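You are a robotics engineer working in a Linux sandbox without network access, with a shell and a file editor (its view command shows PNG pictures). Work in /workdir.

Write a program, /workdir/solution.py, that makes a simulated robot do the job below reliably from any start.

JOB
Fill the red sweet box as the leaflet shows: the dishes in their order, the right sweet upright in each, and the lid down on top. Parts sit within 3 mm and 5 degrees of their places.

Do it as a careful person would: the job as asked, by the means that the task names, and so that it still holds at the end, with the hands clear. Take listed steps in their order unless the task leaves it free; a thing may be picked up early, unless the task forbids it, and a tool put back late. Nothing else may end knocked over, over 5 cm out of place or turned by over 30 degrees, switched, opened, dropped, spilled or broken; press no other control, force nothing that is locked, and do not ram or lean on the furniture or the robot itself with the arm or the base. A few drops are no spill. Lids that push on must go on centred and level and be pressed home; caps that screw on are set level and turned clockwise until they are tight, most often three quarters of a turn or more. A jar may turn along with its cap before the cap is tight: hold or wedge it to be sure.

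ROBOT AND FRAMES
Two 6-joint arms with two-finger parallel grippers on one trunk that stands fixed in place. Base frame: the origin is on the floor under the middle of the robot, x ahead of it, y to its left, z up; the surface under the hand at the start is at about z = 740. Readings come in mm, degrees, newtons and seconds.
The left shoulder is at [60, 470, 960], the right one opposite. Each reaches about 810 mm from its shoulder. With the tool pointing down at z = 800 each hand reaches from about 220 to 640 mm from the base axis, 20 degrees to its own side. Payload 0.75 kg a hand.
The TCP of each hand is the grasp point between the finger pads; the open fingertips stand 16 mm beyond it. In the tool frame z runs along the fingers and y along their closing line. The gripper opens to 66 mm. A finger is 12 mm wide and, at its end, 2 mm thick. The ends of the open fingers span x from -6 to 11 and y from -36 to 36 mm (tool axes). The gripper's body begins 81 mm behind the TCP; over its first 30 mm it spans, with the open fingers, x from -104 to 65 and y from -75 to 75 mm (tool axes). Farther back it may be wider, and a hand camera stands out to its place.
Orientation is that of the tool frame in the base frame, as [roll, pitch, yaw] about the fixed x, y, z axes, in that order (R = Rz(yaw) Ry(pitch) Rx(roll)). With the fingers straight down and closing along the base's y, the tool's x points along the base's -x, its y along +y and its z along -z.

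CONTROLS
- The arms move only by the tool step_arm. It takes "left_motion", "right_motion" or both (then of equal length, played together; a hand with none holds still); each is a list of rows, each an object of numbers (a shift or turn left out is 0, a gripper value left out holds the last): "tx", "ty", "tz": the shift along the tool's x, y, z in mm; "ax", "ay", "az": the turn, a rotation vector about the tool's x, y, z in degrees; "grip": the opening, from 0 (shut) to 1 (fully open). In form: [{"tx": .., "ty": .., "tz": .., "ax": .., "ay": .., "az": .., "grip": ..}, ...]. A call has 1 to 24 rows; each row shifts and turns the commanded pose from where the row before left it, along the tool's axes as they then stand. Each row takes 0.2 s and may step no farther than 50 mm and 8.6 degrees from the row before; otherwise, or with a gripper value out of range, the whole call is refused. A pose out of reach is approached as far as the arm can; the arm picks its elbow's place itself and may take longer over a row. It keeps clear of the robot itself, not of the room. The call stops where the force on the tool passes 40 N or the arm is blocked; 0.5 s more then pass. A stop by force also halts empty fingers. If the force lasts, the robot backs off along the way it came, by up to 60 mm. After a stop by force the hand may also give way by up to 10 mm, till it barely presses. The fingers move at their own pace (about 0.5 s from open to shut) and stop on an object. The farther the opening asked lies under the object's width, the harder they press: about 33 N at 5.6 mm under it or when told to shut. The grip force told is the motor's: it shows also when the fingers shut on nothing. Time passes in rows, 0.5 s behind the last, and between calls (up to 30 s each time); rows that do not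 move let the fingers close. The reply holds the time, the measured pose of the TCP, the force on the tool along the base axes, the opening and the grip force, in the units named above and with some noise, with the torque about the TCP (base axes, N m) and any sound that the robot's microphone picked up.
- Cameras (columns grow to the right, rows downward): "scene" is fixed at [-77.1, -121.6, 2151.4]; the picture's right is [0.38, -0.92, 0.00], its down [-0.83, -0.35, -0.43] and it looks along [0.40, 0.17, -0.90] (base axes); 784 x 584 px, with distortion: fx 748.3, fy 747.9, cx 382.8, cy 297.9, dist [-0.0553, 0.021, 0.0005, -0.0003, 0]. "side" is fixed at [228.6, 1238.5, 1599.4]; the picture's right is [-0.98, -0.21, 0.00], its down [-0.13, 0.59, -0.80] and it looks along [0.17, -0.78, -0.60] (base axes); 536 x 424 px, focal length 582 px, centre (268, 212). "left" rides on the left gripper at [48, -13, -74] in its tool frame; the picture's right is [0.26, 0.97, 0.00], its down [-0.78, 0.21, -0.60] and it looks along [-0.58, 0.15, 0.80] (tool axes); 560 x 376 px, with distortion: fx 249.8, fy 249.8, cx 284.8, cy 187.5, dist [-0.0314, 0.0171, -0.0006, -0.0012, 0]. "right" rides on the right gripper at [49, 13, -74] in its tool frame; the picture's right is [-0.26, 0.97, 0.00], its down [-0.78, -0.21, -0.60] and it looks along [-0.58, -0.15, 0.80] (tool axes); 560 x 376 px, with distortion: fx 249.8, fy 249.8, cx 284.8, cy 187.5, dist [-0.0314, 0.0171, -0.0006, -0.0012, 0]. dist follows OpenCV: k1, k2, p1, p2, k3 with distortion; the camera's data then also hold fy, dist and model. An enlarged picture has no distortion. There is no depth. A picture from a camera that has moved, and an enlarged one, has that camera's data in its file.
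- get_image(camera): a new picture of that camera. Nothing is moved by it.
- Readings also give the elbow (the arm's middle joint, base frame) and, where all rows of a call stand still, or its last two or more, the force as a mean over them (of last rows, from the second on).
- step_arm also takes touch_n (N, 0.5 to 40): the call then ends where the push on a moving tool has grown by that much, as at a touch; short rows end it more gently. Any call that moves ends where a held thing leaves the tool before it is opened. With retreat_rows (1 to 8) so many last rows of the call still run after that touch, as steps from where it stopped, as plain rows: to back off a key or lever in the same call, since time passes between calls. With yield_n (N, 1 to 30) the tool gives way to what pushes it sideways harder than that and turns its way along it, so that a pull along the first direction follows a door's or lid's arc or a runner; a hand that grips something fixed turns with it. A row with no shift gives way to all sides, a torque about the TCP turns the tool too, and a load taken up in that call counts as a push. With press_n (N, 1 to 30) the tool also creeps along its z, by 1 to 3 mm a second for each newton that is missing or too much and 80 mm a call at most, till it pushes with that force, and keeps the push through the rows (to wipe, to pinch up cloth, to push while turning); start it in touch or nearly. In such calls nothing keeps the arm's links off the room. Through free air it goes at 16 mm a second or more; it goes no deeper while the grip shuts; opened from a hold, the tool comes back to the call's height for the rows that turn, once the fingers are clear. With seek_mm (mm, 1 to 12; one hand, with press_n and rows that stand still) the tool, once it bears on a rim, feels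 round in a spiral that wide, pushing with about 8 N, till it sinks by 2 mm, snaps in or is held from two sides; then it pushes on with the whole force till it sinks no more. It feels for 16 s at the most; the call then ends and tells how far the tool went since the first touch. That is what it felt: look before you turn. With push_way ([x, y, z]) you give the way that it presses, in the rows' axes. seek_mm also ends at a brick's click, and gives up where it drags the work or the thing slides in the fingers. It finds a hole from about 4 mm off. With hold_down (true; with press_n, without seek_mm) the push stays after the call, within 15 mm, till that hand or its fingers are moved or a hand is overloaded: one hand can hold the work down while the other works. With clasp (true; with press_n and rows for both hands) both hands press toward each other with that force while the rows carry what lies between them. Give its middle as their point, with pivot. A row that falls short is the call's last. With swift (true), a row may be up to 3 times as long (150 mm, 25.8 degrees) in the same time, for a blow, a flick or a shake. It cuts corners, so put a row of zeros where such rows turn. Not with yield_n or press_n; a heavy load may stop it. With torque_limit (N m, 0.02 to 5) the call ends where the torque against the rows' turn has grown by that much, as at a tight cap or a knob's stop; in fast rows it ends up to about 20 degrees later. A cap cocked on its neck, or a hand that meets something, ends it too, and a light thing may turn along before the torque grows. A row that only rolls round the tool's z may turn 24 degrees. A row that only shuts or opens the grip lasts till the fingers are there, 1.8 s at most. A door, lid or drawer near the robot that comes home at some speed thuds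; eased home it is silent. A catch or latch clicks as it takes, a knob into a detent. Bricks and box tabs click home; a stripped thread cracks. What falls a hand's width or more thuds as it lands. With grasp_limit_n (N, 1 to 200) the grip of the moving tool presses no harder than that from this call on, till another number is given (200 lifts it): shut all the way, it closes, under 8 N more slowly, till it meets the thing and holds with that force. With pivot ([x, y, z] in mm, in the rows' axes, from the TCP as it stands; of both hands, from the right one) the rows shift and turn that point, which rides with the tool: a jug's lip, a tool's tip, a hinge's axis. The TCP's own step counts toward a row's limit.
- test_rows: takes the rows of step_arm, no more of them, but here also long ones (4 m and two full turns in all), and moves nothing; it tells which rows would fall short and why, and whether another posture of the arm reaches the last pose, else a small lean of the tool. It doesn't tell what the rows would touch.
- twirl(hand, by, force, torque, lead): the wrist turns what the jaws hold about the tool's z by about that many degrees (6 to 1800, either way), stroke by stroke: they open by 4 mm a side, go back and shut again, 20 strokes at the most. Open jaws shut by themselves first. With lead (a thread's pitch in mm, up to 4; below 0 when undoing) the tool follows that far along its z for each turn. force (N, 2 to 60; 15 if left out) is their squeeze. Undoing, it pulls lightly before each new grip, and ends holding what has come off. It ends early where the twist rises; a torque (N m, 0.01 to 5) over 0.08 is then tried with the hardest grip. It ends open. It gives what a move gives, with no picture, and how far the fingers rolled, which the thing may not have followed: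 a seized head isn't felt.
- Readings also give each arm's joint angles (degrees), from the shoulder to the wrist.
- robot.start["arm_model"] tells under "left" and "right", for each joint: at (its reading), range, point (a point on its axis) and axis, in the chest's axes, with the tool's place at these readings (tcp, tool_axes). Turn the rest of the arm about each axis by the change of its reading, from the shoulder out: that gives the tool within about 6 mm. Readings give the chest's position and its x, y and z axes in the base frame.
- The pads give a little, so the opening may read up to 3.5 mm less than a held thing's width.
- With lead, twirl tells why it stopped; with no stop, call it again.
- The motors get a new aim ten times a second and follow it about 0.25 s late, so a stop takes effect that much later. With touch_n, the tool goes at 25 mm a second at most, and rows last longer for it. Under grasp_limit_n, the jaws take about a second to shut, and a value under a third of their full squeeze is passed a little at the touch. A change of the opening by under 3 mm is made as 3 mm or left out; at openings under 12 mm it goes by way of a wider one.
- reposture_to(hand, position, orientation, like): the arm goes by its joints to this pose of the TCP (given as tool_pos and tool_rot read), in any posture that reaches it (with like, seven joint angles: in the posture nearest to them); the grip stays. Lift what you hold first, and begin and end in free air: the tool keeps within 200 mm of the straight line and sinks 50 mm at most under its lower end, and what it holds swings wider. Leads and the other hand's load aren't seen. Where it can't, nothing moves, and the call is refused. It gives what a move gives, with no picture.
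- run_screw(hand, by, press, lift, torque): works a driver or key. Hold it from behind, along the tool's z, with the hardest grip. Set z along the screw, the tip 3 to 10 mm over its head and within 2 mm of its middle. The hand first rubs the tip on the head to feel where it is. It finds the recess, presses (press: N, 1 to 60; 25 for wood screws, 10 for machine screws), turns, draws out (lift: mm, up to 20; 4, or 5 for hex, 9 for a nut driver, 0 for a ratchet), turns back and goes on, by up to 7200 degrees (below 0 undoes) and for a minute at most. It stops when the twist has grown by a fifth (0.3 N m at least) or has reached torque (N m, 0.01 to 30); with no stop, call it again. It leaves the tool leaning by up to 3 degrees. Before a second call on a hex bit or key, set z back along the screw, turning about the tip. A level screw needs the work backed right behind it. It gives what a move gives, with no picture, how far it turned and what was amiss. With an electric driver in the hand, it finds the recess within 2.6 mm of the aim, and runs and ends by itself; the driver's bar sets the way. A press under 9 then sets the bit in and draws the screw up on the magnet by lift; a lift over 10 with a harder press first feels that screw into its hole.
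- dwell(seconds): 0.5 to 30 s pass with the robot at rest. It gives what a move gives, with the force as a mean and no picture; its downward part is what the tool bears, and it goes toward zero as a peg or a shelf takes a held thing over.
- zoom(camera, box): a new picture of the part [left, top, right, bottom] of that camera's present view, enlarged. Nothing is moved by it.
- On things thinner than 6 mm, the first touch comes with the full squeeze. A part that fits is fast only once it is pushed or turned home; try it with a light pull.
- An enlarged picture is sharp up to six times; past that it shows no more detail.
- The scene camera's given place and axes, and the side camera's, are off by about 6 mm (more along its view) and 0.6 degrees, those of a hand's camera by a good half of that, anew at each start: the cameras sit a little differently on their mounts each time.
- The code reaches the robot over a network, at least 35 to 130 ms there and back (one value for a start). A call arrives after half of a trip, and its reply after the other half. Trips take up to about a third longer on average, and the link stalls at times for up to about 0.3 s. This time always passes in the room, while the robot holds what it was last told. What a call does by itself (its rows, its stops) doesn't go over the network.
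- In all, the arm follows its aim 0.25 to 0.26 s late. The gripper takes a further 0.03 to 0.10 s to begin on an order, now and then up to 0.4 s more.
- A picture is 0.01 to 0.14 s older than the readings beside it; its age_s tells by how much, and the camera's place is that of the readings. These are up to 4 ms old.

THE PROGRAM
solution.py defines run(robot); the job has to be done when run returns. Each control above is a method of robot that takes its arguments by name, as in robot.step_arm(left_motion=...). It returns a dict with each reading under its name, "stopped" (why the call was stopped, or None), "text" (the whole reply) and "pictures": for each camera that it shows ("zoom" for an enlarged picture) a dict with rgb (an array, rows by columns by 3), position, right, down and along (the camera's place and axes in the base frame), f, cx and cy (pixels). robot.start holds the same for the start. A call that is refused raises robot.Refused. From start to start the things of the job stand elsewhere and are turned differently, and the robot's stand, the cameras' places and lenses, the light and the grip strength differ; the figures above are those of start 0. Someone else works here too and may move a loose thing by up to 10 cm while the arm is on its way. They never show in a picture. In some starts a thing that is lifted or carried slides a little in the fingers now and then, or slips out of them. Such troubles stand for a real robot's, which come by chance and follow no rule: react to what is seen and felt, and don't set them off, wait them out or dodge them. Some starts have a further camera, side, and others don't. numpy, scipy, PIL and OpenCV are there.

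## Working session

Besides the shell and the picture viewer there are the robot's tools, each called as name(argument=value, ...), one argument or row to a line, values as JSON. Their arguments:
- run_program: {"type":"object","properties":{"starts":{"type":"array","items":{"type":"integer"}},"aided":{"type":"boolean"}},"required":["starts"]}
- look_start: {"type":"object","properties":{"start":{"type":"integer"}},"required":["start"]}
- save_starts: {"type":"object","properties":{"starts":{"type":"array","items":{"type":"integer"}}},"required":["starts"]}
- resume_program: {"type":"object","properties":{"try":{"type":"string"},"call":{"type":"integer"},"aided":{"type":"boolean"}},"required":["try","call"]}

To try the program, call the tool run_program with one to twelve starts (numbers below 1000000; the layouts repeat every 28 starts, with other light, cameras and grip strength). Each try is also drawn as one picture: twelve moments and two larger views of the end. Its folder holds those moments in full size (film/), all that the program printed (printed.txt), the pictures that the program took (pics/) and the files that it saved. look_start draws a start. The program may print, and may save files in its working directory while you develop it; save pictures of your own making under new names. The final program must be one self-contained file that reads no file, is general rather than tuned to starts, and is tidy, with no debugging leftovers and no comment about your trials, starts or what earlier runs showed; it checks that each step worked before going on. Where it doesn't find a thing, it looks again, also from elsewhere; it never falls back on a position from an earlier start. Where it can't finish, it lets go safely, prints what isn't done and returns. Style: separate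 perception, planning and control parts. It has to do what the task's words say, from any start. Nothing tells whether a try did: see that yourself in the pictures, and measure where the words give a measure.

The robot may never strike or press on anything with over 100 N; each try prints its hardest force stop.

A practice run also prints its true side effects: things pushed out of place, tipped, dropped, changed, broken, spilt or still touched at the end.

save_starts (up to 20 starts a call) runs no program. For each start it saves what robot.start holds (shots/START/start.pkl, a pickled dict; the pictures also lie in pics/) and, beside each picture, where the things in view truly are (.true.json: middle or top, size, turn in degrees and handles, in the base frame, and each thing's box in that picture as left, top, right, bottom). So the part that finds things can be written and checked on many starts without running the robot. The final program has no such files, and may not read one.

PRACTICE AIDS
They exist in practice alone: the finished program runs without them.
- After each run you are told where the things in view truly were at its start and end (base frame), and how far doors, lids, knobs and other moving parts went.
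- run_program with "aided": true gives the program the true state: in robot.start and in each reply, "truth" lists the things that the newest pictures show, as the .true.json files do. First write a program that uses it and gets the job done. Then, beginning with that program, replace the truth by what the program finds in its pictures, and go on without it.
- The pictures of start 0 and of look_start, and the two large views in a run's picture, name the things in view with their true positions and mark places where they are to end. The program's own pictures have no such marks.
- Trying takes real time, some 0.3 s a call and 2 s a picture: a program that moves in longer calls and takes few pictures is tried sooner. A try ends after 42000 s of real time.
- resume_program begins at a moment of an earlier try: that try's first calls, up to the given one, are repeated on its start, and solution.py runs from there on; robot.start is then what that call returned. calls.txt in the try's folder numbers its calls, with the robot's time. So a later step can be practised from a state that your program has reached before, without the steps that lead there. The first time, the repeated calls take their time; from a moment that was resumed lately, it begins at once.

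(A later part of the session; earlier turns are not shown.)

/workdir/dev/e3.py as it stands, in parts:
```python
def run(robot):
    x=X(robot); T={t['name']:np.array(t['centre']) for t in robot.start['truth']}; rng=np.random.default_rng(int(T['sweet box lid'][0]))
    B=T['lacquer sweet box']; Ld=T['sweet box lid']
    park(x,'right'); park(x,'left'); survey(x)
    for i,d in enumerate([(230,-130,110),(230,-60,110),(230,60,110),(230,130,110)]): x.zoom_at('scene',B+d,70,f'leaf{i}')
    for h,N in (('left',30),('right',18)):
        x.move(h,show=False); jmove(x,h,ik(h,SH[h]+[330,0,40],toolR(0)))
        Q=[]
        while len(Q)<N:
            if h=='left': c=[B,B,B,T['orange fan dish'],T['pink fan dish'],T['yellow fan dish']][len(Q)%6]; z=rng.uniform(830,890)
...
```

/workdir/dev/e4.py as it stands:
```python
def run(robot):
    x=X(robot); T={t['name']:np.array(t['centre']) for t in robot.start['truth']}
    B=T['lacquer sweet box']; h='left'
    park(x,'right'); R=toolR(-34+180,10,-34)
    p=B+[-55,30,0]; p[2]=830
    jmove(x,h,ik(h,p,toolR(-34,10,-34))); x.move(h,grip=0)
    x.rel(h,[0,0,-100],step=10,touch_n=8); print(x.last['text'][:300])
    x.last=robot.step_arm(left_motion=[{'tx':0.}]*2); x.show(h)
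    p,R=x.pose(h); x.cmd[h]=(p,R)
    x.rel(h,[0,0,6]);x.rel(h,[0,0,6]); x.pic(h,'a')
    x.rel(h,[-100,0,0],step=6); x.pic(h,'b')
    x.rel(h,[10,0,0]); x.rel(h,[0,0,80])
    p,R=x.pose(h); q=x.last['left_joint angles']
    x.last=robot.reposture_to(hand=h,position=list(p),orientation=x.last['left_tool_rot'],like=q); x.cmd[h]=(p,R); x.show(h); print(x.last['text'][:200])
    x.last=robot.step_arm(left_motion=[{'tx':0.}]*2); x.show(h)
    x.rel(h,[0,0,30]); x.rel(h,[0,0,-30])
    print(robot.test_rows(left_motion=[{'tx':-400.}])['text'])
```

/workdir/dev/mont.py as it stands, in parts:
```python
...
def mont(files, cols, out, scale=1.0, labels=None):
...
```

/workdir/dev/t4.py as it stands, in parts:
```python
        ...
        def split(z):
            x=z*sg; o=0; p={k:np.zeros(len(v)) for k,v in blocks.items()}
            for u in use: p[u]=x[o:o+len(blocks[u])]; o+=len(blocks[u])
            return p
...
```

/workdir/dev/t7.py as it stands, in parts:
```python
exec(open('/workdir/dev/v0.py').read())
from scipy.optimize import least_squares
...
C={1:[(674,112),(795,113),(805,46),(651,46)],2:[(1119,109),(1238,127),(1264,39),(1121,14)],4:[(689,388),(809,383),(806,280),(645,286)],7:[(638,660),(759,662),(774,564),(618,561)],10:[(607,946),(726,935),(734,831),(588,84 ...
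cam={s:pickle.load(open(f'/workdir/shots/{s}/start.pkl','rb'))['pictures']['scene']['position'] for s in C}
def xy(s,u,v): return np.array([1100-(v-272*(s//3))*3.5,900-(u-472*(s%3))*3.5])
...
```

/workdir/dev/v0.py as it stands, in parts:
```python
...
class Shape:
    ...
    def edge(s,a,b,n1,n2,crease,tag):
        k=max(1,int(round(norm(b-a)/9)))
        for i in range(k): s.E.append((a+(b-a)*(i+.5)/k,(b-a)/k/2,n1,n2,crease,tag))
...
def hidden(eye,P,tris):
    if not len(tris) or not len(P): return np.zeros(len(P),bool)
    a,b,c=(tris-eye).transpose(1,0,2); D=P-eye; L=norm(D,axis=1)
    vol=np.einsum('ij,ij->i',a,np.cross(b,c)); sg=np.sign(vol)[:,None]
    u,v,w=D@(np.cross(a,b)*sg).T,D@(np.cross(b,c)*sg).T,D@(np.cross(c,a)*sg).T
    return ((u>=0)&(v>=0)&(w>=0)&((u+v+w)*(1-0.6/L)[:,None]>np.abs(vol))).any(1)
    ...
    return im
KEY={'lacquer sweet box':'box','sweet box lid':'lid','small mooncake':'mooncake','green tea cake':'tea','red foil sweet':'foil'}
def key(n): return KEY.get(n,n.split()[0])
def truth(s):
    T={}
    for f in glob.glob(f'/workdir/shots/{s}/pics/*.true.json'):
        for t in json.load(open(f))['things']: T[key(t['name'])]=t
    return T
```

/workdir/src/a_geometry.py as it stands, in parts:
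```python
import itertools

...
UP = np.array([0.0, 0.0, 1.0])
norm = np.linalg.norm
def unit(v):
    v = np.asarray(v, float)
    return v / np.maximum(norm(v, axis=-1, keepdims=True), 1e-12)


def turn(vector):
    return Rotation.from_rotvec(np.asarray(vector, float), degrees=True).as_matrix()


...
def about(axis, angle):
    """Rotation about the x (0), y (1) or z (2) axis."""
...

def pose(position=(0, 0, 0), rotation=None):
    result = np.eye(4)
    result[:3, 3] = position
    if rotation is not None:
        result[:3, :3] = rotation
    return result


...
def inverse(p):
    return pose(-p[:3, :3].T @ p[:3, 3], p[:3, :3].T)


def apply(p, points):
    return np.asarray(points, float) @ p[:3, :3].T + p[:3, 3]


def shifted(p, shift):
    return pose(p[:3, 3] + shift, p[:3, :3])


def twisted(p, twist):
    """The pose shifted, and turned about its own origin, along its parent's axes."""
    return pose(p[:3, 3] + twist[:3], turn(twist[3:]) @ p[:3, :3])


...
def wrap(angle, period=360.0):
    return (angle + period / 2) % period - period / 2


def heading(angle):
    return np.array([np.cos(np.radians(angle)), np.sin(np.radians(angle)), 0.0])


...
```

View /workdir/runs/006_start0/film.png

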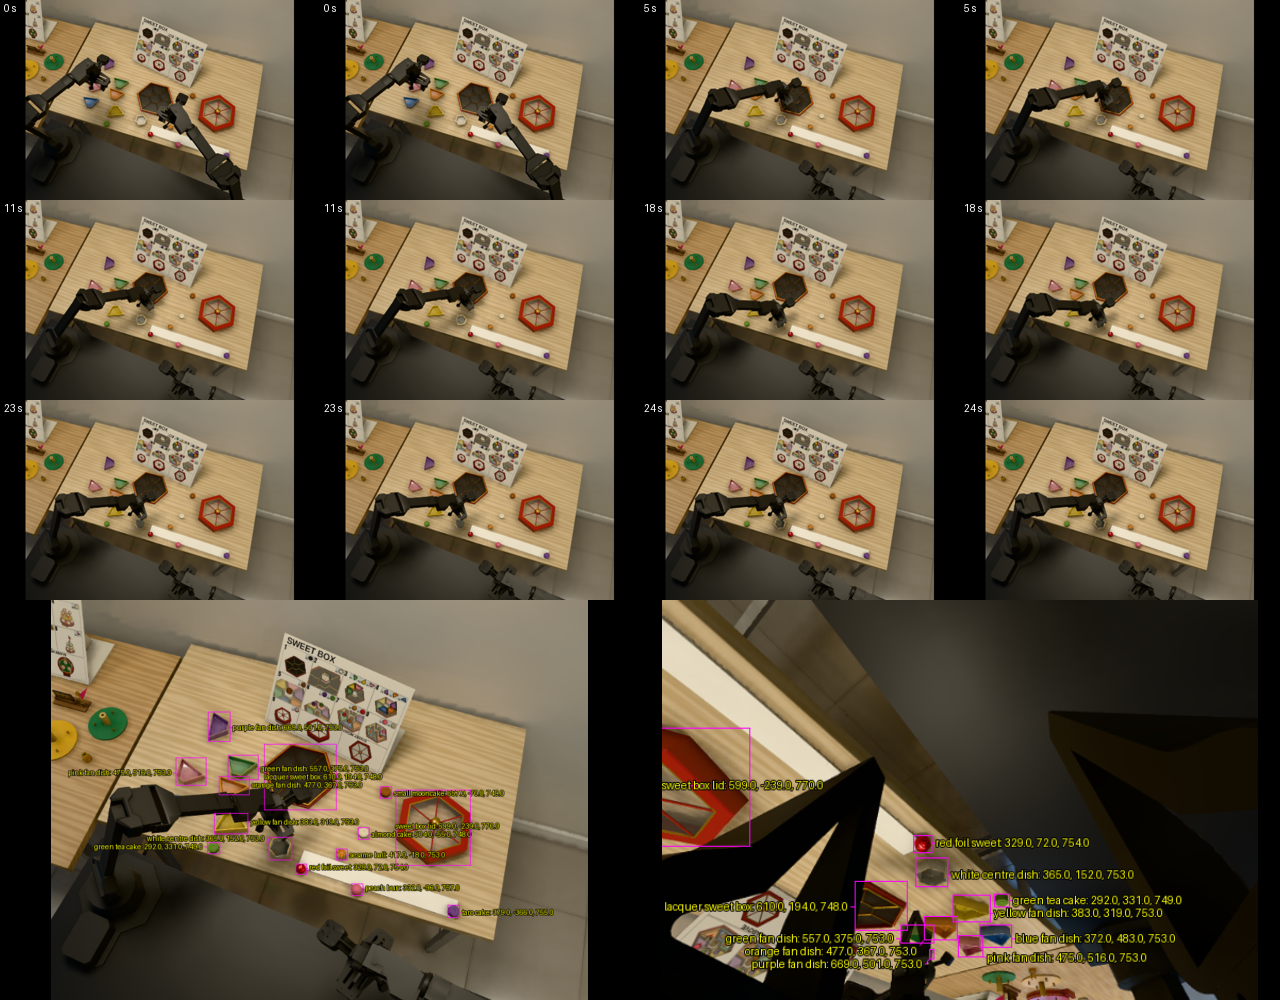

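```bash
cd /workdir
cat > src/b_parts.py <<'E'


# ======================================================================================
# The parts of the kit and the leaflet's recipe
# ======================================================================================

TABLE_Z = 740.0
FANS = ("green", "yellow", "pink", "purple", "orange", "blue")  # clockwise from above
DISHES = ("white",) + FANS
DISH_OF = {"mooncake": "white", "taro": "yellow", "tea": "pink", "sesame": "blue",
           "foil": "green", "peach": "purple", "almond": "orange"}
SWEETS = tuple(DISH_OF)

SLOT_RADIUS = 62.5
BOX_FLOOR = 5.0
BOX_FLANGE = 8.7
DISH_FLOOR = 3.0
DISH_WALL = 2.75
BOARD_TOP = 6.0
KNOB_RADIUS = 11.0
KNOB_MIDDLE = 53.0


class Outline:
    """A convex polygon, given by the directions and distances of its sides."""

    def __init__(self, directions, distances):
        self.normals = np.array([heading(a) for a in directions])
        self.distances = np.zeros(len(self.normals)) + distances

    def corners(self, inset=0.0, z=0.0):
        n, d = self.normals[:, :2], self.distances - inset
        return np.array([[*np.linalg.solve([n[i - 1], n[i]], [d[i - 1], d[i]]), z]
                         for i in range(len(n))])

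    def sides(self, points):
        return points @ self.normals.T - self.distances

    def distance(self, points):
        return self.sides(points).max(-1)


def hexagon(apothem):
    return Outline(range(30, 360, 60), apothem)


def circle(radius):
    return Outline(range(0, 360, 30), radius)


def rectangle(x0, x1, y0, y1):
    return Outline((0, 90, 180, 270), (x1, y1, -x0, -y0))


class Shape:
    """Faces that hide things, edge pieces that show in pictures, prisms that are in the way."""

    symmetry = 360.0  # the turn that leaves it the same; 0 for round things
    waist = 0.0       # height of its origin over its base
    lean = 0.0        # how it stands on the table
    piece = 9.0

    def __init__(self):
        self.faces = np.zeros((0, 3, 3))
        self.pieces = np.zeros((0, 4, 3))  # middle, half length, normals of the two faces
        self.creases = np.zeros(0, bool)
        self.prisms = []                   # outline, top, thickness of the wall

    @property
    def outline(self):
        return self.prisms[0][0]

    @property
    def top(self):
        return self.prisms[0][1]

    @functools.cached_property
    def radius(self):
        return norm(self.outline.corners(), axis=1).max()

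    def add_edge(self, a, b, normals, crease):
        count = max(1, round(norm(b - a) / self.piece))
        half = (b - a) / count / 2
        new = [(a + half * (2 * i + 1), half, *normals) for i in range(count)]
        self.pieces = np.r_[self.pieces, new]
        self.creases = np.r_[self.creases, [crease] * count]

    def add_bands(self, rings, marks, closed=True, capped=True, corners=False):
        """Joins rings of points by faces. Marks tell of each ring whether it shows
        always (=), only in outline (o) or never (.)."""
        rings = np.array(rings, float)
        count = rings.shape[1]
        sides = range(count if closed else count - 1)
        normals = np.zeros((len(rings) + 1, count, 3))
        normals[0], normals[-1] = -UP, UP if capped else -UP
        faces = []
        for j, i in itertools.product(range(len(rings) - 1), sides):
            (a, b), (d, c) = rings[j:j + 2, [i, (i + 1) % count]]
            normals[j + 1, i] = unit(np.cross(c - a, d - b))
            faces += [(a, b, c), (a, c, d)]
        if capped:
            faces += [rings[j, [0, i, i + 1]] for j in (0, -1) for i in range(1, count - 1)]
        self.faces = np.r_[self.faces, faces]
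        for (j, mark), i in itertools.product(enumerate(marks), sides):
            if mark != ".":
                self.add_edge(*rings[j, [i, (i + 1) % count]], normals[j:j + 2, i], mark == "=")
        for i in sides if corners else ():
            self.add_edge(*rings[-2:, i], normals[-2, [i - 1, i]], False)

    def edges(self, eye):
        """Middles and half lengths of the edge pieces that face the eye."""
        middle, half = self.pieces[:, 0], self.pieces[:, 1]
        one, other = (np.einsum("nkj,nj->kn", self.pieces[:, 2:], eye - middle) > 0)
        shown = (one != other) | (one & self.creases)
        return middle[shown], half[shown]

    def distance(self, points):
        """Distance of points from the shape, below zero inside it."""
        result = np.inf
        for outline, top, wall in self.prisms:
            side, up = outline.distance(points), points[..., 2] - top
            side = np.maximum(side, -side - wall)
            outside = np.hypot(np.maximum(side, 0), np.maximum(up, 0))
            result = np.minimum(result, outside + np.minimum(np.maximum(side, up), 0))
        return result

    def standing(self, x, y, yaw=0.0):
        return pose((x, y, TABLE_Z + self.waist), about(2, yaw) @ about(1, -self.lean))


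class Box(Shape):
    symmetry = 60.0

    def __init__(self):
        super().__init__()
        profile = ((101, 0), (101, BOX_FLANGE), (96.5, BOX_FLANGE), (96.5, 14.7), (95, 16),
                   (93.1, 16), (92.3, 14.8), (92.3, BOX_FLOOR))
        self.add_bands([hexagon(a).corners(z=z) for a, z in profile], "o=.=o=o=")
        hub, rim = hexagon(31).corners(), hexagon(93).corners()
        rib = ((1.55, BOX_FLOOR), (1.55, 9.1), (0, 11.6), (-1.55, 9.1), (-1.55, BOX_FLOOR))
        for i in range(6):
            for ends in (np.array([hub[i - 1], hub[i]]), np.array([hub[i], rim[i]])):
                across = unit(np.cross(ends[1] - ends[0], UP))
                self.add_bands([ends + across * w + UP * z for w, z in rib], ".=o=.", False, False)
        self.prisms = [(hexagon(96.5), 16, 4.2), (hexagon(101), BOX_FLANGE, 8),
                       (hexagon(101), BOX_FLOOR, np.inf)]


class Dish(Shape):
    def __init__(self, outline, symmetry):
        super().__init__()
        self.symmetry = symmetry
        profile = ((0, 0), (0, 24.4), (DISH_WALL, 24.4), (DISH_WALL, DISH_FLOOR))
        self.add_bands([outline.corners(inset, z) for inset, z in profile], "o==.")
        self.prisms = [(outline, 25.6, DISH_WALL), (outline, DISH_FLOOR, np.inf)]


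class Lid(Shape):
    symmetry = 60.0

    def __init__(self):
        super().__init__()
        profile = ((101, 0), (101, 35.6), (99, 37.9), (81.3, 37.9), (78, 37.9), (78, 35.9))
        self.add_bands([hexagon(a).corners(z=z) for a, z in profile], "ooo==.", capped=False)
        spoke = ((1.85, 35.9), (1.85, 37.4), (-1.85, 37.4), (-1.85, 35.9))
        for angle in range(0, 360, 60):
            ends, across = np.outer((20, 86), heading(angle)), heading(angle - 90)
            self.add_bands([ends + across * w + UP * z for w, z in spoke], "oooo", False, False)
        self.add_bands([circle(r).corners(z=z) for r, z in ((16, 36), (KNOB_RADIUS, 60))], "..")
        self.prisms = [(hexagon(101), 37.9, np.inf), (circle(KNOB_RADIUS), 61, np.inf)]


class Sheet(Shape):
    piece = 20.0

    def __init__(self, outline, top, lean=0.0):
        super().__init__()
        self.lean = lean
        self.add_bands([outline.corners(z=z) for z in (0, top)], "o=")
        self.prisms = [(outline, top, np.inf)]


class Sweet(Shape):
    """A round sweet; its origin lies at the height where it is gripped."""

    symmetry = 0.0
    OUTLINE_PIECES = 20

    def __init__(self, profile, waist, ball):
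        super().__init__()
        self.waist, self.ball = waist, ball
        self.foot = profile[0][0]
        self.width = 2 * max(r for r, _ in profile)
        self.skin = np.array([heading(a) * r + UP * (z - waist)
                              for r, z in profile for a in range(0, 360, 10)])
        self.add_bands([circle(r).corners(1.2, z - waist) for r, z in profile], "." * len(profile))
        self.prisms = [(circle(self.width / 2), profile[-1][1] - waist, np.inf)]

    def edges(self, eye):
        along = unit(-eye)
        right = unit(np.cross(along, (0.31, 0.95, 0.0)))
        rays = self.skin - eye
        flat = rays @ np.c_[right, np.cross(along, right)] / (rays @ along)[:, None]
        hull = cv2.convexHull((flat * norm(eye)).astype(np.float32), returnPoints=False)[:, 0]
        hull = np.r_[hull, hull[0]]
        run = np.r_[0, np.cumsum(norm(np.diff(flat[hull], axis=0), axis=1))]
        marks = np.linspace(0, run[-1], 2 * self.OUTLINE_PIECES + 1)
        points = np.array([np.interp(marks, run, c) for c in self.skin[hull].T]).T
        return points[1::2], (points[2::2] - points[:-1:2]) / 2


def cake(radius, height):
    return Sweet(((radius, 0), (radius, height - 2.2), (radius - 3, height - 0.5)), height / 2, False)


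class Fingers(Shape):
    """The two fingers in the tool frame, drawn fatter by a margin."""

    SECTIONS = ((-27, 30, 3, 24, -66), (-27, 30, 3, 24, -50),
                (-13, 14.8, 2.45, 13.5, -16), (-1.8, 8.3, -0.4, 1.4, 16))

    def __init__(self, opening, margin=0.0):
        super().__init__()
        for side in (-1, 1):
            rings = []
            for x0, x1, y0, y1, z in self.SECTIONS + margin * np.array([-1, 1, -1, 1, 1]):
                y0, y1 = side * (opening / 2 + y0), side * (opening / 2 + y1)
                rings.append([(x0, y0, z), (x1, y0, z), (x1, y1, z), (x0, y1, z)][::side])
            self.add_bands(rings, "...o", corners=True)


FAN_DISH = Dish(Outline((90, 210, 270, 330), (29, 28.75, 29, 28.75)), 360.0)
SHAPES = {
    "box": Box(),
    "lid": Lid(),
    "board": Sheet(rectangle(-27.5, 27.5, -230, 230), BOARD_TOP),
    "leaflet": Sheet(rectangle(3, 300, -210, 210), 1.0, lean=58.0),
    "white": Dish(hexagon(28.5), 60.0),
    **{colour: FAN_DISH for colour in FANS},
    "mooncake": cake(16.6, 19),
    "taro": cake(15.4, 18),
    "tea": cake(15.4, 18),
    "almond": cake(15.6, 17),
    "sesame": Sweet([(15 * np.cos(a), 11 + 15 * np.sin(a))
                     for a in np.radians((-47, -30, -15, 0, 15, 30, 45, 60, 75))], 11.0, True),
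    "foil": Sweet(((13, 0), (15, 4), (15, 8), (13.5, 13), (10, 17.5), (5, 20)), 8.0, True),
    "peach": Sweet(((13, 0), (15.5, 4), (16, 9), (14.5, 16), (10, 23), (3, 28)), 10.0, True),
}
TABLE_ROUND_BOARD = rectangle(-70, 630, -400, 800)


def slot_pose(slot):
    """Where a fan dish sits in the box; the slots count clockwise."""
    angle = 90 - 60 * slot
    return pose(heading(angle) * SLOT_RADIUS + UP * BOX_FLOOR, about(2, angle - 90))


def resting_sweet(sweet, position, board):
    """How a sweet rests there: on the table, on the board or leaning on the board's edge."""
    sides = SHAPES["board"].outline.sides(apply(inverse(board), position))
    beyond = sides.max()
    if beyond < 1.5 or beyond > sweet.foot + 0.5:
        return shifted(sweet.standing(*position[:2]), UP * BOARD_TOP * (beyond < 1.5))
    outward = board[:3, :3] @ SHAPES["board"].outline.normals[sides.argmax()]
    tilt = 0.0
    for _ in range(5):
        tilt = np.arctan2(BOARD_TOP, beyond - sweet.waist * np.sin(tilt) + sweet.foot * np.cos(tilt))
    height = TABLE_Z + sweet.foot * np.sin(tilt) + sweet.waist * np.cos(tilt)
    return pose((*position[:2], height), turn(np.degrees(tilt) * np.cross(UP, outward)))
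E
sed -i 's/^import itertools/import functools\nimport itertools/' src/a_geometry.py
cat > src/d_vision.py <<'E'


# ======================================================================================
# Perception: fitting shapes to the edges in one picture
# ======================================================================================

EDGE_DIRECTIONS = 12


def hidden(eye, points, faces):
    """Which points lie behind one of the triangles, seen from the eye."""
    if not len(faces) or not len(points):
        return np.zeros(len(points), bool)
    a, b, c = (faces - eye).transpose(1, 0, 2)
    rays = points - eye
    volume = np.einsum("ij,ij->i", a, np.cross(b, c))
    u, v, w = (rays @ (np.cross(p, q) * np.sign(volume)[:, None]).T
               for p, q in ((a, b), (b, c), (c, a)))
    behind = (u + v + w) * (1 - 0.6 / norm(rays, axis=1))[:, None] > np.abs(volume)
    return ((u >= 0) & (v >= 0) & (w >= 0) & behind).any(1)


class View:
    """A picture without distortion. Points are given in its camera's frame."""

    def __init__(self, picture):
        self.rgb, self.f = picture["rgb"], picture["f"]
        self.centre = np.array([picture["cx"], picture["cy"]])
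        self.size = np.array(self.rgb.shape[1::-1])
        self.lens = np.array([[self.f, 0, self.centre[0]], [0, self.f, self.centre[1]], [0, 0, 1]])
        if picture.get("dist") is not None:
            real = self.lens.copy()
            real[1, 1] = picture["fy"]
            self.rgb = cv2.remap(
                self.rgb, *cv2.initUndistortRectifyMap(real, np.array(picture["dist"]), None,
                                                       self.lens, self.size, cv2.CV_32FC1),
                cv2.INTER_CUBIC, borderMode=cv2.BORDER_REPLICATE)
        axes = np.c_[picture["right"], picture["down"], picture["along"]]
        self.told_pose = pose(picture["position"], Rotation.from_matrix(axes).as_matrix())
        self.log = np.log(cv2.GaussianBlur(self.rgb.astype(np.float32), (0, 0), 0.6) + 25)

    def pixels(self, points):
        return points[..., :2] / np.maximum(points[..., 2:], 1) * self.f + self.centre

    def shows(self, points, margin=4):
        pixels = self.pixels(points)
        return (points[..., 2] > 20) & ((pixels > margin) & (pixels < self.size - 1 - margin)).all(-1)

    def directions(self, starts, ends):
        """The class of each edge piece's normal in the picture."""
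        run = self.pixels(ends) - self.pixels(starts)
        share = np.arctan2(run[:, 1], run[:, 0]) / np.pi + 0.5
        return np.round(share * EDGE_DIRECTIONS).astype(int) % EDGE_DIRECTIONS

    @functools.cached_property
    def edge_distance(self):
        """For each class of direction, how far each pixel is from such an edge."""
        smooth = cv2.GaussianBlur(self.log, (0, 0), 0.7)
        gx, gy = cv2.Sobel(smooth, -1, 1, 0), cv2.Sobel(smooth, -1, 0, 1)
        xx, yy, xy = (gx * gx).sum(2), (gy * gy).sum(2), (gx * gy).sum(2)
        angle, strength = 0.5 * np.arctan2(2 * xy, xx - yy), np.sqrt(xx + yy) * 250
        edges = cv2.Canny((strength * np.cos(angle)).astype(np.int16),
                          (strength * np.sin(angle)).astype(np.int16), 60, 130, L2gradient=True) > 0
        step = np.pi / EDGE_DIRECTIONS
        blank = [~edges | (np.abs(wrap(angle - k * step, np.pi)) > 1.1 * step)
                 for k in range(EDGE_DIRECTIONS)]
        return np.stack([cv2.distanceTransform(b.astype(np.uint8), cv2.DIST_L2, 3).clip(0, 99)
                         for b in blank])

    def nearest_edges(self, starts, ends, reach):
        """Looks across each piece for an edge: gives its pixel, its normal and a weight."""
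        a, b = self.pixels(starts), self.pixels(ends)
        middle, normal = (a + b) / 2, unit(b - a)[:, ::-1] * (-1, 1)
        across, along = np.arange(-reach - 1, reach + 1.01, 0.5), np.linspace(-0.4, 0.4, 7)
        grid = (middle[:, None, None] + along[:, None, None] * (b - a)[:, None, None]
                + across[:, None] * normal[:, None, None])
        colours = cv2.remap(self.log, grid.astype(np.float32).reshape(len(a), -1, 2), None,
                            cv2.INTER_LINEAR, borderMode=cv2.BORDER_REPLICATE)
        profile = colours.reshape(*grid.shape[:3], 3).mean(1)
        slope = norm(profile[:, 2:] - profile[:, :-2], axis=2)
        before, here, after, across = slope[:, :-2], slope[:, 1:-1], slope[:, 2:], across[2:-2]
        weight = ((here > before) & (here >= after) & (here > 0.025)) * here / (here + 0.1)
        offset = across + 0.25 * (before - after) / np.minimum(before - 2 * here + after, -1e-9)
        best = np.arange(len(a)), (weight * np.exp(-2 * (across / reach) ** 2)).argmax(1)
        return middle + normal * (offset[best] * (weight[best] > 0))[:, None], normal, weight[best]

    def colours_within(self, points):
        mask = np.zeros(self.rgb.shape[:2], np.uint8)
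        cv2.fillConvexPoly(mask, cv2.convexHull(self.pixels(points).round().astype(np.int32)), 1)
        return self.log[mask > 0]


def visible_edges(view, shape, place, blockers=()):
    """The shape's edge pieces that the picture should show, with the shape at this place in
    the camera's frame and these triangles in the way."""
    middle, half = shape.edges(inverse(place)[:3, 3])
    points = apply(place, middle)
    keep = view.shows(points)
    for faces in (apply(place, shape.faces), *blockers):
        keep[keep] = ~hidden(np.zeros(3), points[keep], faces)
    return middle[keep], half[keep]


def pixel_spread(view, edges, place, spread):
    """How many pixels the edges may be off, if the place is unsure by these twists (columns)."""
    points = edges[0][::max(1, len(edges[0]) // 20)]
    there = view.pixels(apply(place, points))
    moved = [view.pixels(apply(twisted(place, twist), points)) - there for twist in spread.T]
    return np.sqrt(np.square(moved).sum((0, 2)).mean())


def search_place(view, edges, place, spread, crowd=700, rounds=9):
    """The place, within some multiples of the spread, where the edges match best."""
    random = np.random.default_rng(0)
    middle, half = (e[::1 + len(e) // 160] for e in edges)
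    classes = view.directions(apply(place, middle - half), apply(place, middle + half))
    arms = (middle @ place[:3, :3].T).astype(np.float32)
    trials = np.r_[np.zeros((1, spread.shape[1])), random.normal(size=(4 * crowd, spread.shape[1]))]
    for _ in range(rounds):
        twists = trials @ spread.T
        pixels = view.pixels(arms @ turn(twists[:, 3:]).transpose(0, 2, 1).astype(np.float32)
                             + (place[:3, 3] + twists[:, None, :3]).astype(np.float32))
        slack = np.clip(np.sqrt(pixels[:200].var(0).sum(1).mean()) / 4, 1.2, 10)
        columns, rows = np.clip(pixels + 0.5, 0, view.size - 1).astype(int).transpose(2, 0, 1)
        scores = np.exp(-0.5 * (view.edge_distance[classes, rows, columns] / slack) ** 2).mean(1)
        elite = trials[np.argsort(0.002 * (trials ** 2).sum(1) - scores)[:40]]
        parent, one, other = random.integers(0, len(elite), (3, crowd))
        steps = (elite[one] - elite[other]) * random.uniform(0.1, 0.7, (crowd, 1))
        trials = np.r_[elite, elite[parent // random.integers(1, 4, crowd)] + steps]
    return twisted(place, spread @ trials[0])


class Fit:
    """A shape's place refined on the picture's edges. Its score is the share of the pieces
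    that lie on an edge; slopes and misses are the weighted equations for a further twist."""

    def __init__(self, view, edges, place, spread):
        if pixel_spread(view, edges, place, spread) > 3:
            place = search_place(view, edges, place, spread)
        middle, half = edges
        self.place = place
        slack = max(1.0, 0.45 * view.f / np.median(apply(place, middle)[:, 2]))
        state = np.zeros(spread.shape[1])
        for reach in slack * np.array([4, 3, 2, 2]):
            found, normal, weight = view.nearest_edges(
                apply(self.place, middle - half), apply(self.place, middle + half), reach)
            for step in range(3):
                points = apply(self.place, middle)
                misses = ((found - view.pixels(points)) * normal).sum(1) / slack
                pull = np.c_[normal, -(normal * points[:, :2]).sum(1) / points[:, 2]]
                pull *= view.f / points[:, 2:] / slack
                slopes = np.c_[pull, np.radians(np.cross(points - self.place[:3, 3], pull))]
                trust = np.sqrt(2 * weight / (1 + (misses * slack / (0.3 * reach)) ** 2))
                self.slopes, self.misses = slopes * trust[:, None], misses * trust
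                if step < 2:
                    a = self.slopes @ spread
                    state += np.linalg.solve(a.T @ a + np.eye(len(state)), a.T @ self.misses - state)
                    self.place = twisted(place, spread @ state)
        self.score = np.mean((np.abs(misses) < 1) * np.minimum(weight / 0.35, 1))


def sweep_table(view, camera, shape, yaws, step, area):
    """Tries the shape all over an area (x0, x1, y0, y1) of the table. Gives the places that
    match better than their surroundings, the best first."""
    x0, x1, y0, y1 = area
    grid = int((y1 - y0) / step) + 1, int((x1 - x0) / step) + 1
    to_camera = inverse(camera)
    scale = view.f / (camera[2, 3] - TABLE_Z)
    near = np.exp(-0.5 * (view.edge_distance / max(1.0, 0.7 * step * scale)) ** 2)
    near = [n - 0.7 * cv2.blur(n, (int(30 * scale),) * 2) for n in near]
    strides = view.lens @ to_camera[:3, [1, 0]] * step
    scores = np.zeros((len(yaws), *grid[::-1]), np.float32)
    for score, yaw in zip(scores, yaws):
        typical = to_camera @ shape.standing((x0 + x1) / 2, (y0 + y1) / 2, yaw)
        middle, half = shape.edges(inverse(typical)[:3, 3])
        keep = np.flatnonzero(~hidden(inverse(typical)[:3, 3], middle, shape.faces))
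        keep = keep[np.linspace(0, len(keep) - 1, min(len(keep), 48)).astype(int)]
        classes = view.directions(apply(typical, middle - half), apply(typical, middle + half))
        corners = apply(to_camera @ shape.standing(x0, y0, yaw), middle) @ view.lens.T
        for i in keep:
            score += cv2.warpPerspective(near[classes[i]], np.c_[strides, corners[i]], grid,
                                         flags=cv2.INTER_NEAREST | cv2.WARP_INVERSE_MAP) / len(keep)
    best = scores.max(0)
    window = np.ones((int(min(shape.radius, 60) / step) | 1,) * 2, np.uint8)
    peaks = np.argwhere((best == cv2.dilate(best, window)) & (best > 0.2))
    return [shape.standing(x0 + i * step, y0 + j * step, yaws[scores[:, i, j].argmax()])
            for i, j in sorted(peaks, key=lambda peak: -best[tuple(peak)])]
E
cat > dev/lib.py <<'E'
import glob, pickle, json, sys, time
sys.path.insert(0,'/workdir/dev'); from mont import mont
for _f in sorted(glob.glob('/workdir/src/*.py')): exec(compile(open(_f).read(),_f,'exec'))
np.set_printoptions(precision=2, suppress=True, linewidth=200)
KEY={'lacquer sweet box':'box','sweet box lid':'lid','small mooncake':'mooncake','green tea cake':'tea','red foil sweet':'foil','long sweet board':'board'}
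def key(n): return KEY.get(n,n.split()[0])
def truth(s):
    T={}
    for f in glob.glob(f'/workdir/shots/{s}/pics/*.true.json'):
        for t in json.load(open(f))['things']: T[key(t['name'])]=t
    return T
def start(s): return pickle.load(open(f'/workdir/shots/{s}/start.pkl','rb'))
def load(f):
    d=pickle.load(open(f+'.pkl','rb')); d['rgb']=cv2.imread(f+'.png')[:,:,::-1].copy(); return d
def canvas(view,s=2): return cv2.resize((255*(view.rgb[:,:,::-1]/255.)**.75).astype(np.uint8),None,fx=s,fy=s,interpolation=cv2.INTER_CUBIC)
def draw(view,C,s=2,im=None,col=(255,255,0),text=None):
    if im is None: im=canvas(view,s)
    uv=(view.pixels(C)+.5)*s-.5
    for u,v in uv: cv2.circle(im,(int(u*8),int(v*8)),8,col,-1,cv2.LINE_AA,3)
    if text and len(uv): cv2.putText(im,text,tuple(int(a) for a in uv.mean(0)),0,.45,col,1,cv2.LINE_AA)
    return im
E
cat > dev/t8.py <<'E'
from lib import *
A=(170,900,-680,800); out={}
for s in range(20):
    v=View(start(s)['pictures']['scene']); cam=v.told_pose; T=truth(s); line=f'{s}: '; t0=time.time()
    for name,yaws,step,n in (('box',range(0,60,3),3,1),('lid',range(0,60,3),3,1),('board',np.arange(-24,25,1.),3,1),('leaflet',np.arange(-30,31,1.5),4,1),('white',range(0,60,6),2.5,1),('pink',range(0,360,6),2.5,6),('tea',[0],2,7)):
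        sh=SHAPES[name]; P=sweep_table(v,cam,sh,list(yaws),step,A); line+=name+' '
        for p in P[:n+2]:
            pl=inverse(cam)@p; e=visible_edges(v,sh,pl)
            if len(e[0])<8: continue
            S=np.kron(np.eye(2),cam[:3,:3].T)@np.diag([2,2,4,.3,.3,2]); f=Fit(v,e,pl,S)
            k=min(T,key=lambda k:norm(np.array(T[k]['centre'][:2])-p[:2,3])); ok=norm(np.array(T[k]['centre'][:2])-p[:2,3])<30 and (type(SHAPES[k])==type(sh))
            line+=f"{'' if ok else '!'}{int(f.score*100)} "
    print(line,round(time.time()-t0,1))
E
cd dev; python t8.py
```

```text
0: box 81 !35 !45 lid 85 !37 !41 board !63 !66 !61 leaflet !98 !53 !63 white !64 66 !55 pink 80 74 79 !58 !50 74 !64 !63 tea 100 100 95 !100 75 80 !70 !84 !87  5.4
1: box 93 !37 !43 lid 90 !42 !31 board !95 !82 !75 leaflet !99 !62 !70 white !74 !72 75 pink !69 !79 !66 !85 !92 83 !77 !79 tea 100 90 60 100 95 65 70 !75 !95  4.8
2: box 82 !45 !43 lid 72 !43 !48 board !71 !70 !64 leaflet !100 !64 !64 white !70 74 !83 pink !77 !78 !67 91 !77 !56 86 !59 tea 100 70 85 100 !68 40 !73 !80 75  5.7
3: box 82 !41 !42 lid 86 !50 !42 board !84 !71 !80 leaflet !100 !48 !48 white !68 !77 !58 pink !70 !74 86 !67 !76 62 55 62 tea 100 95 95 !57 95 85 45 !65 53  5.7
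4: box 77 !35 !45 lid 88 !45 !46 board !88 !74 !70 leaflet !94 !69 !66 white !59 !72 56 pink !77 !64 61 !72 67 73 !76 !64 tea 100 100 75 80 !100 95 !85 !85 !65  6.2
5: box 61 !42 !44 lid 63 !45 !38 board !97 !81 !67 leaflet !97 !68 !67 white !75 74 !61 pink 70 !68 !73 !67 !67 73 68 !58 tea 100 100 100 !98 75 !100 !75 !75 !90  5.4
6: box 72 !48 !45 lid 67 !54 !55 board !98 !73 !83 leaflet !100 !68 !65 white !66 !62 !62 pink !55 74 83 62 !64 76 !83 !60 tea 100 100 60 !95 70 80 !73 !60 !84  5.8
7: box 87 !37 !43 lid 87 !46 !39 board !60 !84 !56 leaflet !100 !65 !66 white !57 !79 !61 pink !70 76 !74 !60 62 65 !71 !71 tea 100 100 94 !100 100 !75 55 !68 !89  6.0
8: box 81 !46 !41 lid 90 !41 !44 board !76 !73 !35 leaflet !97 !77 !69 white !78 !66 !72 pink !70 !64 75 !64 79 !38 !56 !75 tea 100 90 95 95 !95 60 !58 !70 !90  6.2
9: box 92 !50 !49 lid 95 !48 !41 board !69 !55 !56 leaflet !94 !69 !67 white !73 !69 !59 pink 95 !78 !74 86 !79 77 !70 !76 tea 100 100 85 80 70 99 !95 !90 !73  5.9
10: box 89 !40 !37 lid 80 !51 !46 board !83 !67 !72 leaflet !97 !78 !84 white !68 !75 77 pink !77 !72 !79 !58 !80 !54 82 74 tea 100 100 100 !95 80 35 75 !80 !95  5.8
11: box 73 !48 !37 lid 69 !40 !49 board !88 !52 !71 leaflet !98 !73 !67 white !70 !76 66 pink 79 !86 69 !76 65 68 !60 !72 tea 100 100 78 100 75 90 !60 !85 30  5.7
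12: box 91 !38 !37 lid 87 !39 !42 board !73 !68 !79 leaflet !55 !99 !54 white !70 81 !58 pink !51 !71 !79 !63 !77 !79 !65 64 tea 100 100 90 40 100 !63 100 95 !100  5.8
13: box 77 !52 !44 lid 83 !49 !50 board !54 !51 !37 leaflet !100 !70 !65 white !72 !70 !66 pink !74 73 !71 !71 85 67 !80 !75 tea 100 95 100 !95 !90 75 60 !89 75  6.2
14: box 68 !48 !40 lid 67 !42 !39 board !64 !61 !68 leaflet !100 !72 !71 white !74 66 !66 pink 76 73 !59 60 !51 !60 !77 !58 tea 100 100 100 77 !90 !75 !80 !85 !93  5.3
15: box 75 !52 !41 lid !52 !45 !41 board !96 !85 !79 leaflet !100 !69 !73 white !62 !75 !68 pink !71 77 73 82 !59 !74 71 83 tea 100 100 80 100 100 !95 70 !75 65  4.6
16: box 94 !35 !43 lid 91 !39 !43 board !77 !63 !86 leaflet !70 !100 !69 white !68 87 70 pink !71 !85 !68 !58 !59 !75 !83 !76 tea 100 100 100 55 65 100 !67 !70 !78  4.6
17: box 68 !45 !50 lid 56 !46 !51 board !93 !86 !70 leaflet !98 !73 !63 white !84 !75 !71 pink !82 76 !72 80 72 90 !72 81 tea 100 69 95 72 75 !75 !70 !70 !90  5.2
18: box 63 !43 !42 lid 78 !53 !49 board !87 !50 !67 leaflet !98 !69 !59 white !64 !58 83 pink !54 !71 !64 79 !47 91 !59 83 tea 100 100 100 !100 !94 50 !55 !90 60  6.3
19: box 67 !47 !43 lid 95 !44 !38 board !55 !51 !64 leaflet !100 !63 !54 white !75 !74 75 pink !75 !67 !76 68 !77 64 !76 !64 tea 85 100 !100 100 !95 78 !75 !85 !54  5.3
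```

```bash
cd /workdir/dev; cat > t9.py <<'E'
from lib import *
ims=[]
for s in (3,12):
  for i,P in enumerate([(px,py) for px in (370,620) for py in (-450,-150,150,450)]):
    v=View(load(f'../runs/005_start{s}/s{i}')); cam=v.told_pose; T=truth(s); line=f'{s} {i}: '; t0=time.time(); A=(P[0]-135,P[0]+135,P[1]-160,P[1]+160)
    im=canvas(v,1); im[v.edge_distance.min(0)==0]=(0,0,0)
    for name,yaws,step,n in (('white',range(0,60,6),2,1),('pink',range(0,360,5),2,4),('tea',[0],1.5,4)):
        sh=SHAPES[name]; Ps=sweep_table(v,cam,sh,list(yaws),step,A); line+=name+' '
        for p in Ps[:n+1]:
            pl=inverse(cam)@p; e=visible_edges(v,sh,pl)
            if len(e[0])<8: continue
            S=np.kron(np.eye(2),cam[:3,:3].T)@np.diag([2,2,4,.3,.3,2]); f=Fit(v,e,pl,S)
            k=min(T,key=lambda k:norm(np.array(T[k]['centre'][:2])-p[:2,3])); ok=norm(np.array(T[k]['centre'][:2])-p[:2,3])<30 and (type(SHAPES[k])==type(sh))
            line+=f"{'' if ok else '!'}{int(f.score*100)} "
            if f.score>.6: draw(v,apply(f.place,e[0]),1,im)
    print(line,round(time.time()-t0,1))
    if i in(2,3): ims.append(im)
mont(ims,2,'m1.png',.9)
E
python t9.py
```

```text
3 0: white !48 pink !39 !47 !46 !43 !37 tea 75 69 !30 !25 !25  1.7
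3 1: white !39 !34 pink !58 !45 !38 !36 !34 tea 90 70 70 54 !42  1.5
3 2: white 100 79 pink 91 !74 !54 !38 !43 tea 85 60 !58 45 !52  1.5
3 3: white 77 68 pink 78 79 !36 !42 !43 tea !45 !42 !39 !32 !38  1.5
3 4: white !39 pink !53 !35 !32 !31 !28 tea  1.4
3 5: white !46 !49 pink !53 !51 !62 !59 !52 tea !60 !35 !55 !52 !42  1.4
3 6: white !66 70 pink 83 !74 !63 !71 !71 tea !30 !55 !72 !33 !45  1.5
3 7: white 57 69 pink 86 80 80 74 !37 tea !40 !33 !43 !35 !31  1.4
12 0: white !25 !26 pink !44 !38 !36 !32 !24 tea 70  1.5
12 1: white !44 !36 pink !46 !50 !49 !80 !44 tea 95 90 88 60 !38  1.5
12 2: white 100 68 pink 61 80 !43 !70 52 tea 58 !55 !36 !53 !39  1.5
12 3: white 72 69 pink 95 82 74 !37 !34 tea !58 !46 !44 !30 !34  1.5
12 4: white !44 !33 pink !57 !42 !37 !34 !18 tea 69 !54 !30 !25  1.5
12 5: white !48 !41 pink !62 !47 !60 !49 !65 tea !75 !46 !64 !58 !55  1.4
12 6: white !64 65 pink 84 !61 !49 !64 !65 tea !87 !58 !85 !54 !62  1.6
12 7: white 66 pink 88 !35 !37 !43 25 tea !48 !42 !50 !37 !44  1.6
```

View /workdir/dev/m1.png

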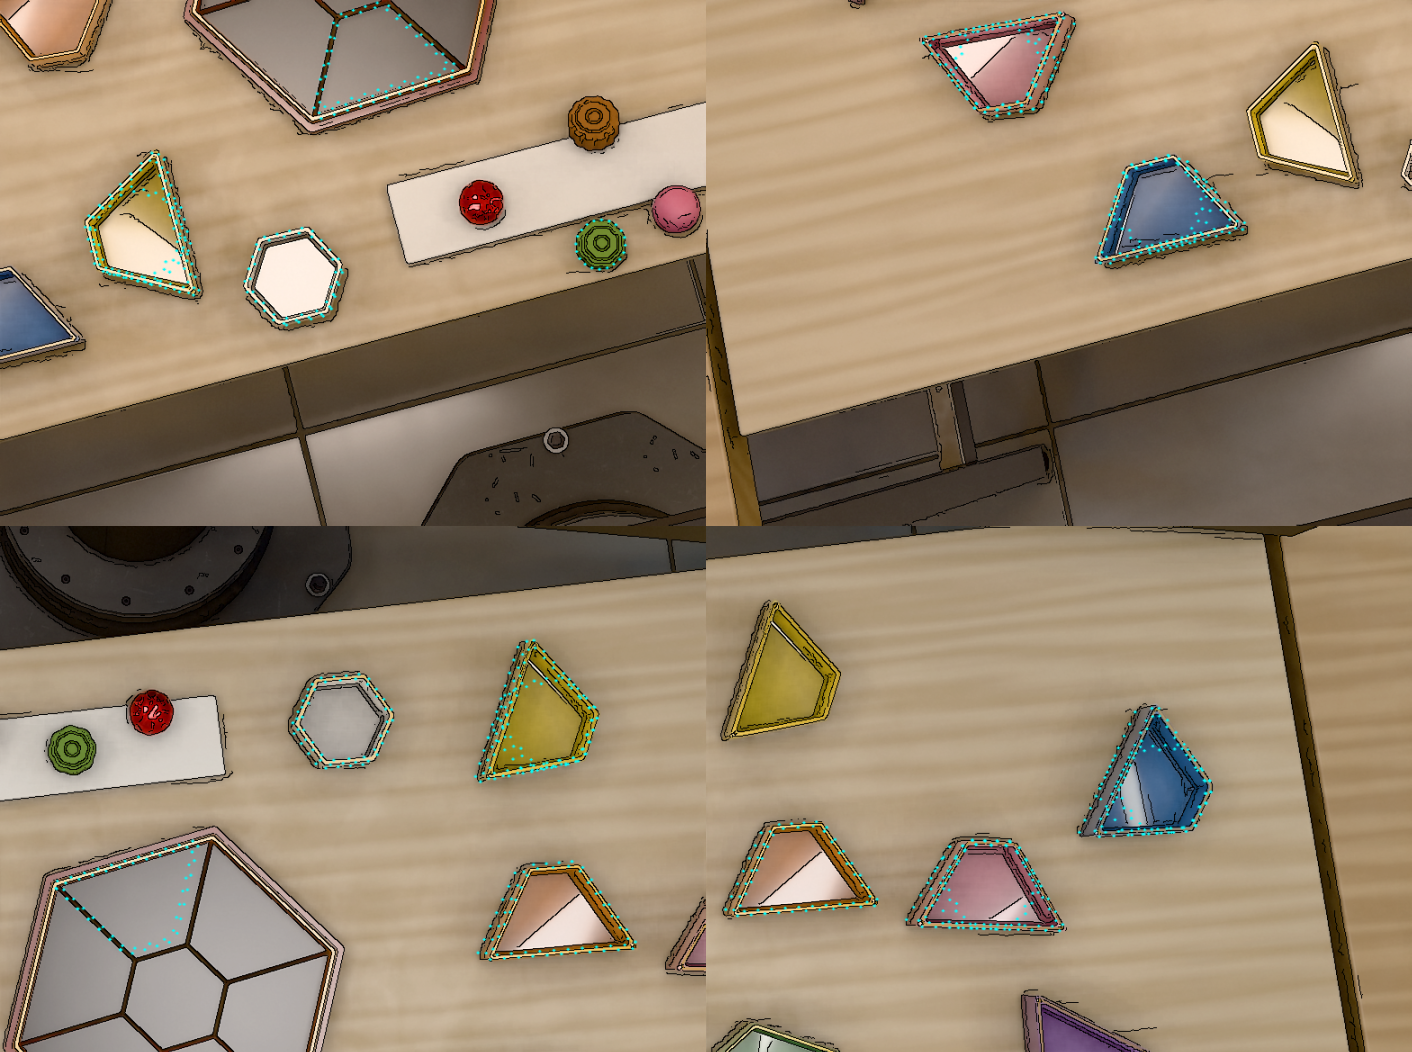

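save_starts(
  starts=[28,29,30,31,32,33,34,35,36,37,38,39,40,41,42,43,44,45,46,47],
)

```text
shots/28: start.pkl, pics/000_scene.true.json, pics/000_right.true.json, pics/000_left.true.json, pics/000_side.true.json
shots/29: start.pkl, pics/000_scene.true.json, pics/000_right.true.json, pics/000_left.true.json, pics/000_side.true.json
shots/30: start.pkl, pics/000_scene.true.json, pics/000_right.true.json, pics/000_left.true.json, pics/000_side.true.json
shots/31: start.pkl, pics/000_scene.true.json, pics/000_right.true.json, pics/000_left.true.json, pics/000_side.true.json
shots/32: start.pkl, pics/000_scene.true.json, pics/000_right.true.json, pics/000_left.true.json, pics/000_side.true.json
shots/33: start.pkl, pics/000_scene.true.json, pics/000_right.true.json, pics/000_left.true.json, pics/000_side.true.json
shots/34: start.pkl, pics/000_scene.true.json, pics/000_right.true.json, pics/000_left.true.json, pics/000_side.true.json
shots/35: start.pkl, pics/000_scene.true.json, pics/000_right.true.json, pics/000_left.true.json, pics/000_side.true.json
shots/36: start.pkl, pics/000_scene.true.json, pics/000_right.true.json, pics/000_left.true.json, pics/000_side.true.json
shots/37: start.pkl, pics/000_scene.true.json, pics/000_right.true.json, pics/000_left.true.json, pics/000_side.true.json
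shots/38: start.pkl, pics/000_scene.true.json, pics/000_right.true.json, pics/000_left.true.json, pics/000_side.true.json
shots/39: start.pkl, pics/000_scene.true.json, pics/000_right.true.json, pics/000_left.true.json, pics/000_side.true.json
shots/40: start.pkl, pics/000_scene.true.json, pics/000_right.true.json, pics/000_left.true.json, pics/000_side.true.json
shots/41: start.pkl, pics/000_scene.true.json, pics/000_right.true.json, pics/000_left.true.json, pics/000_side.true.json
shots/42: start.pkl, pics/000_scene.true.json, pics/000_right.true.json, pics/000_left.true.json, pics/000_side.true.json
shots/43: start.pkl, pics/000_scene.true.json, pics/000_right.true.json, pics/000_left.true.json, pics/000_side.true.json
shots/44: start.pkl, pics/000_scene.true.json, pics/000_right.true.json, pics/000_left.true.json, pics/000_side.true.json
shots/45: start.pkl, pics/000_scene.true.json, pics/000_right.true.json, pics/000_left.true.json, pics/000_side.true.json
shots/46: start.pkl, pics/000_scene.true.json, pics/000_right.true.json, pics/000_left.true.json, pics/000_side.true.json
shots/47: start.pkl, pics/000_scene.true.json, pics/000_right.true.json, pics/000_left.true.json, pics/000_side.true.json
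```

```bash
cd /workdir/dev; cat > t10.py <<'E'
from lib import *
import matplotlib; matplotlib.use('Agg'); import matplotlib.pyplot as plt
D={}
for s in list(range(20))+list(range(28,48)):
    st=start(s)
    for cam in ('scene','left','right'):
        v=View(st['pictures'][cam]); C=inverse(v.told_pose)
        G=np.array([(x,y,740) for x in range(350,750,10) for y in range(-400,600,10)]); P=apply(C,G); ok=v.shows(P)
        if ok.sum()<300: continue
        uv=v.pixels(P[ok]).astype(int); L=v.log[uv[:,1],uv[:,0]]; L=L[L.mean(1)>np.percentile(L.mean(1),90)-.35]; wood=np.median(L,0)
        if cam=='scene': D.setdefault('wood',[]).append(np.exp(wood)-25)
        for t in json.load(open(f'/workdir/shots/{s}/pics/000_{cam}.true.json'))['things']:
            k=key(t['name'])
            if 'box' not in t or k not in DISHES+SWEETS: continue
            sh=SHAPES[k]; p=sh.standing(*t['centre'][:2],t['yaw'])
            pts=apply(C@p,sh.outline.corners(0,20) if k in DISHES else circle(10).corners(z=4))
            b=np.array(t['box'],float)
            if (b[:2]<2).any() or (b[2:]>v.size-3).any(): continue
            bb=np.array([b[:2],b[2:]])[:,None]; K=v.lens; bb=cv2.undistortPoints(bb,K,np.array(st['pictures'][cam]['dist']),P=K)[:,0]
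            uv=v.pixels(apply(C@p,sh.faces.reshape(-1,3))); d=bb.mean(0)-(uv.min(0)+uv.max(0))/2; pts[:,:2]+=d*pts[:,2:]/v.f
            c=v.colours_within(pts)-wood+[.17,0,-.3]
            ch=np.c_[c[:,0]-c[:,1],c[:,2]-c[:,1],c.mean(1)]; sat=norm(c-c.mean(1,keepdims=True),axis=1)
            if np.mean((ch[:,2]<-.6)&(sat<.15))>.1: continue
            f=np.median(ch[sat>=np.percentile(sat,60 if k in FANS else 0)],0)
            D.setdefault(k,[]).append([*f,cam=='scene'])
fig,ax=plt.subplots(1,2,figsize=(14,7))
print(np.percentile(D.pop('wood'),[0,50,100],axis=0))
for k,a in D.items():
    a=np.array(a); x=ax[int(k not in FANS)]; l=x.plot(*a[a[:,3]>0,:2].T,'.',label=k); x.plot(*a[a[:,3]==0,:2].T,'x',c=l[0].get_color()); print(k,len(a),np.median(a,0)[:3],a.std(0)[:3])
for x in ax: x.legend(); x.axis('equal'); x.grid()
plt.tight_layout(); plt.savefig('m1.png',dpi=80)
E
python t10.py
```

```text
Traceback (most recent call last):
  File "/workdir/dev/t10.py", line 2, in <module>
    import matplotlib; matplotlib.use('Agg'); import matplotlib.pyplot as plt
    ^^^^^^^^^^^^^^^^^
ModuleNotFoundError: No module named 'matplotlib'
```

```bash
cd /workdir/dev; python - <<'E'
s=open('t10.py').read()
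s=s.replace("import matplotlib; matplotlib.use('Agg'); import matplotlib.pyplot as plt\n","")
s=s[:s.index('fig,ax')]+'''
print(np.percentile(D.pop('wood'),[0,50,100],axis=0))
im=np.full((520,1300,3),255,np.uint8); rng=np.random.default_rng(3)
for k,a in D.items():
    a=np.array(a); col=[int(c) for c in rng.integers(0,220,3)]; o=np.array([250+600*int(k not in FANS),220])
    for r in a: cv2.circle(im,tuple((o+r[:2]*[220,-220]).astype(int).tolist()),3,col,-1 if r[3] else 1)
    cv2.putText(im,k,tuple((o+np.median(a,0)[:2]*[220,-220]+[25,0]).astype(int).tolist()),0,.5,col)
    print(k,len(a),np.median(a,0)[:3],a.std(0)[:3])
cv2.imwrite('m1.png',im)
'''
open('t10.py','w').write(s)
E
python t10.py
```

```text
[[166.51 142.36 102.11]
 [194.39 172.01 133.57]
 [253.17 216.62 164.17]]
white 69 [ 0.1  -0.17 -0.1 ] [0.02 0.03 0.28]
pink 66 [ 0.4  -0.2  -0.43] [0.1  0.11 0.42]
yellow 68 [ 0.22 -1.02 -0.52] [0.02 0.28 0.16]
green 79 [-0.31 -0.64 -0.91] [0.26 0.1  0.32]
blue 64 [-0.33  0.25 -0.71] [0.22 0.19 0.27]
orange 76 [ 0.48 -0.85 -0.71] [0.08 0.2  0.21]
purple 68 [ 0.39  0.34 -0.73] [0.1  0.29 0.26]
mooncake 77 [ 0.51 -0.88 -0.74] [0.01 0.05 0.09]
tea 80 [-0.21 -0.9  -0.57] [0.01 0.05 0.09]
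taro 74 [ 0.41  0.42 -0.44] [0.03 0.06 0.14]
foil 85 [ 1.56 -0.1  -1.19] [0.16 0.04 0.13]
sesame 78 [ 0.41 -0.75 -0.4 ] [0.04 0.11 0.07]
peach 80 [ 0.64  0.05 -0.2 ] [0.03 0.02 0.07]
almond 70 [ 0.11 -0.21  0.09] [0.01 0.01 0.08]
```

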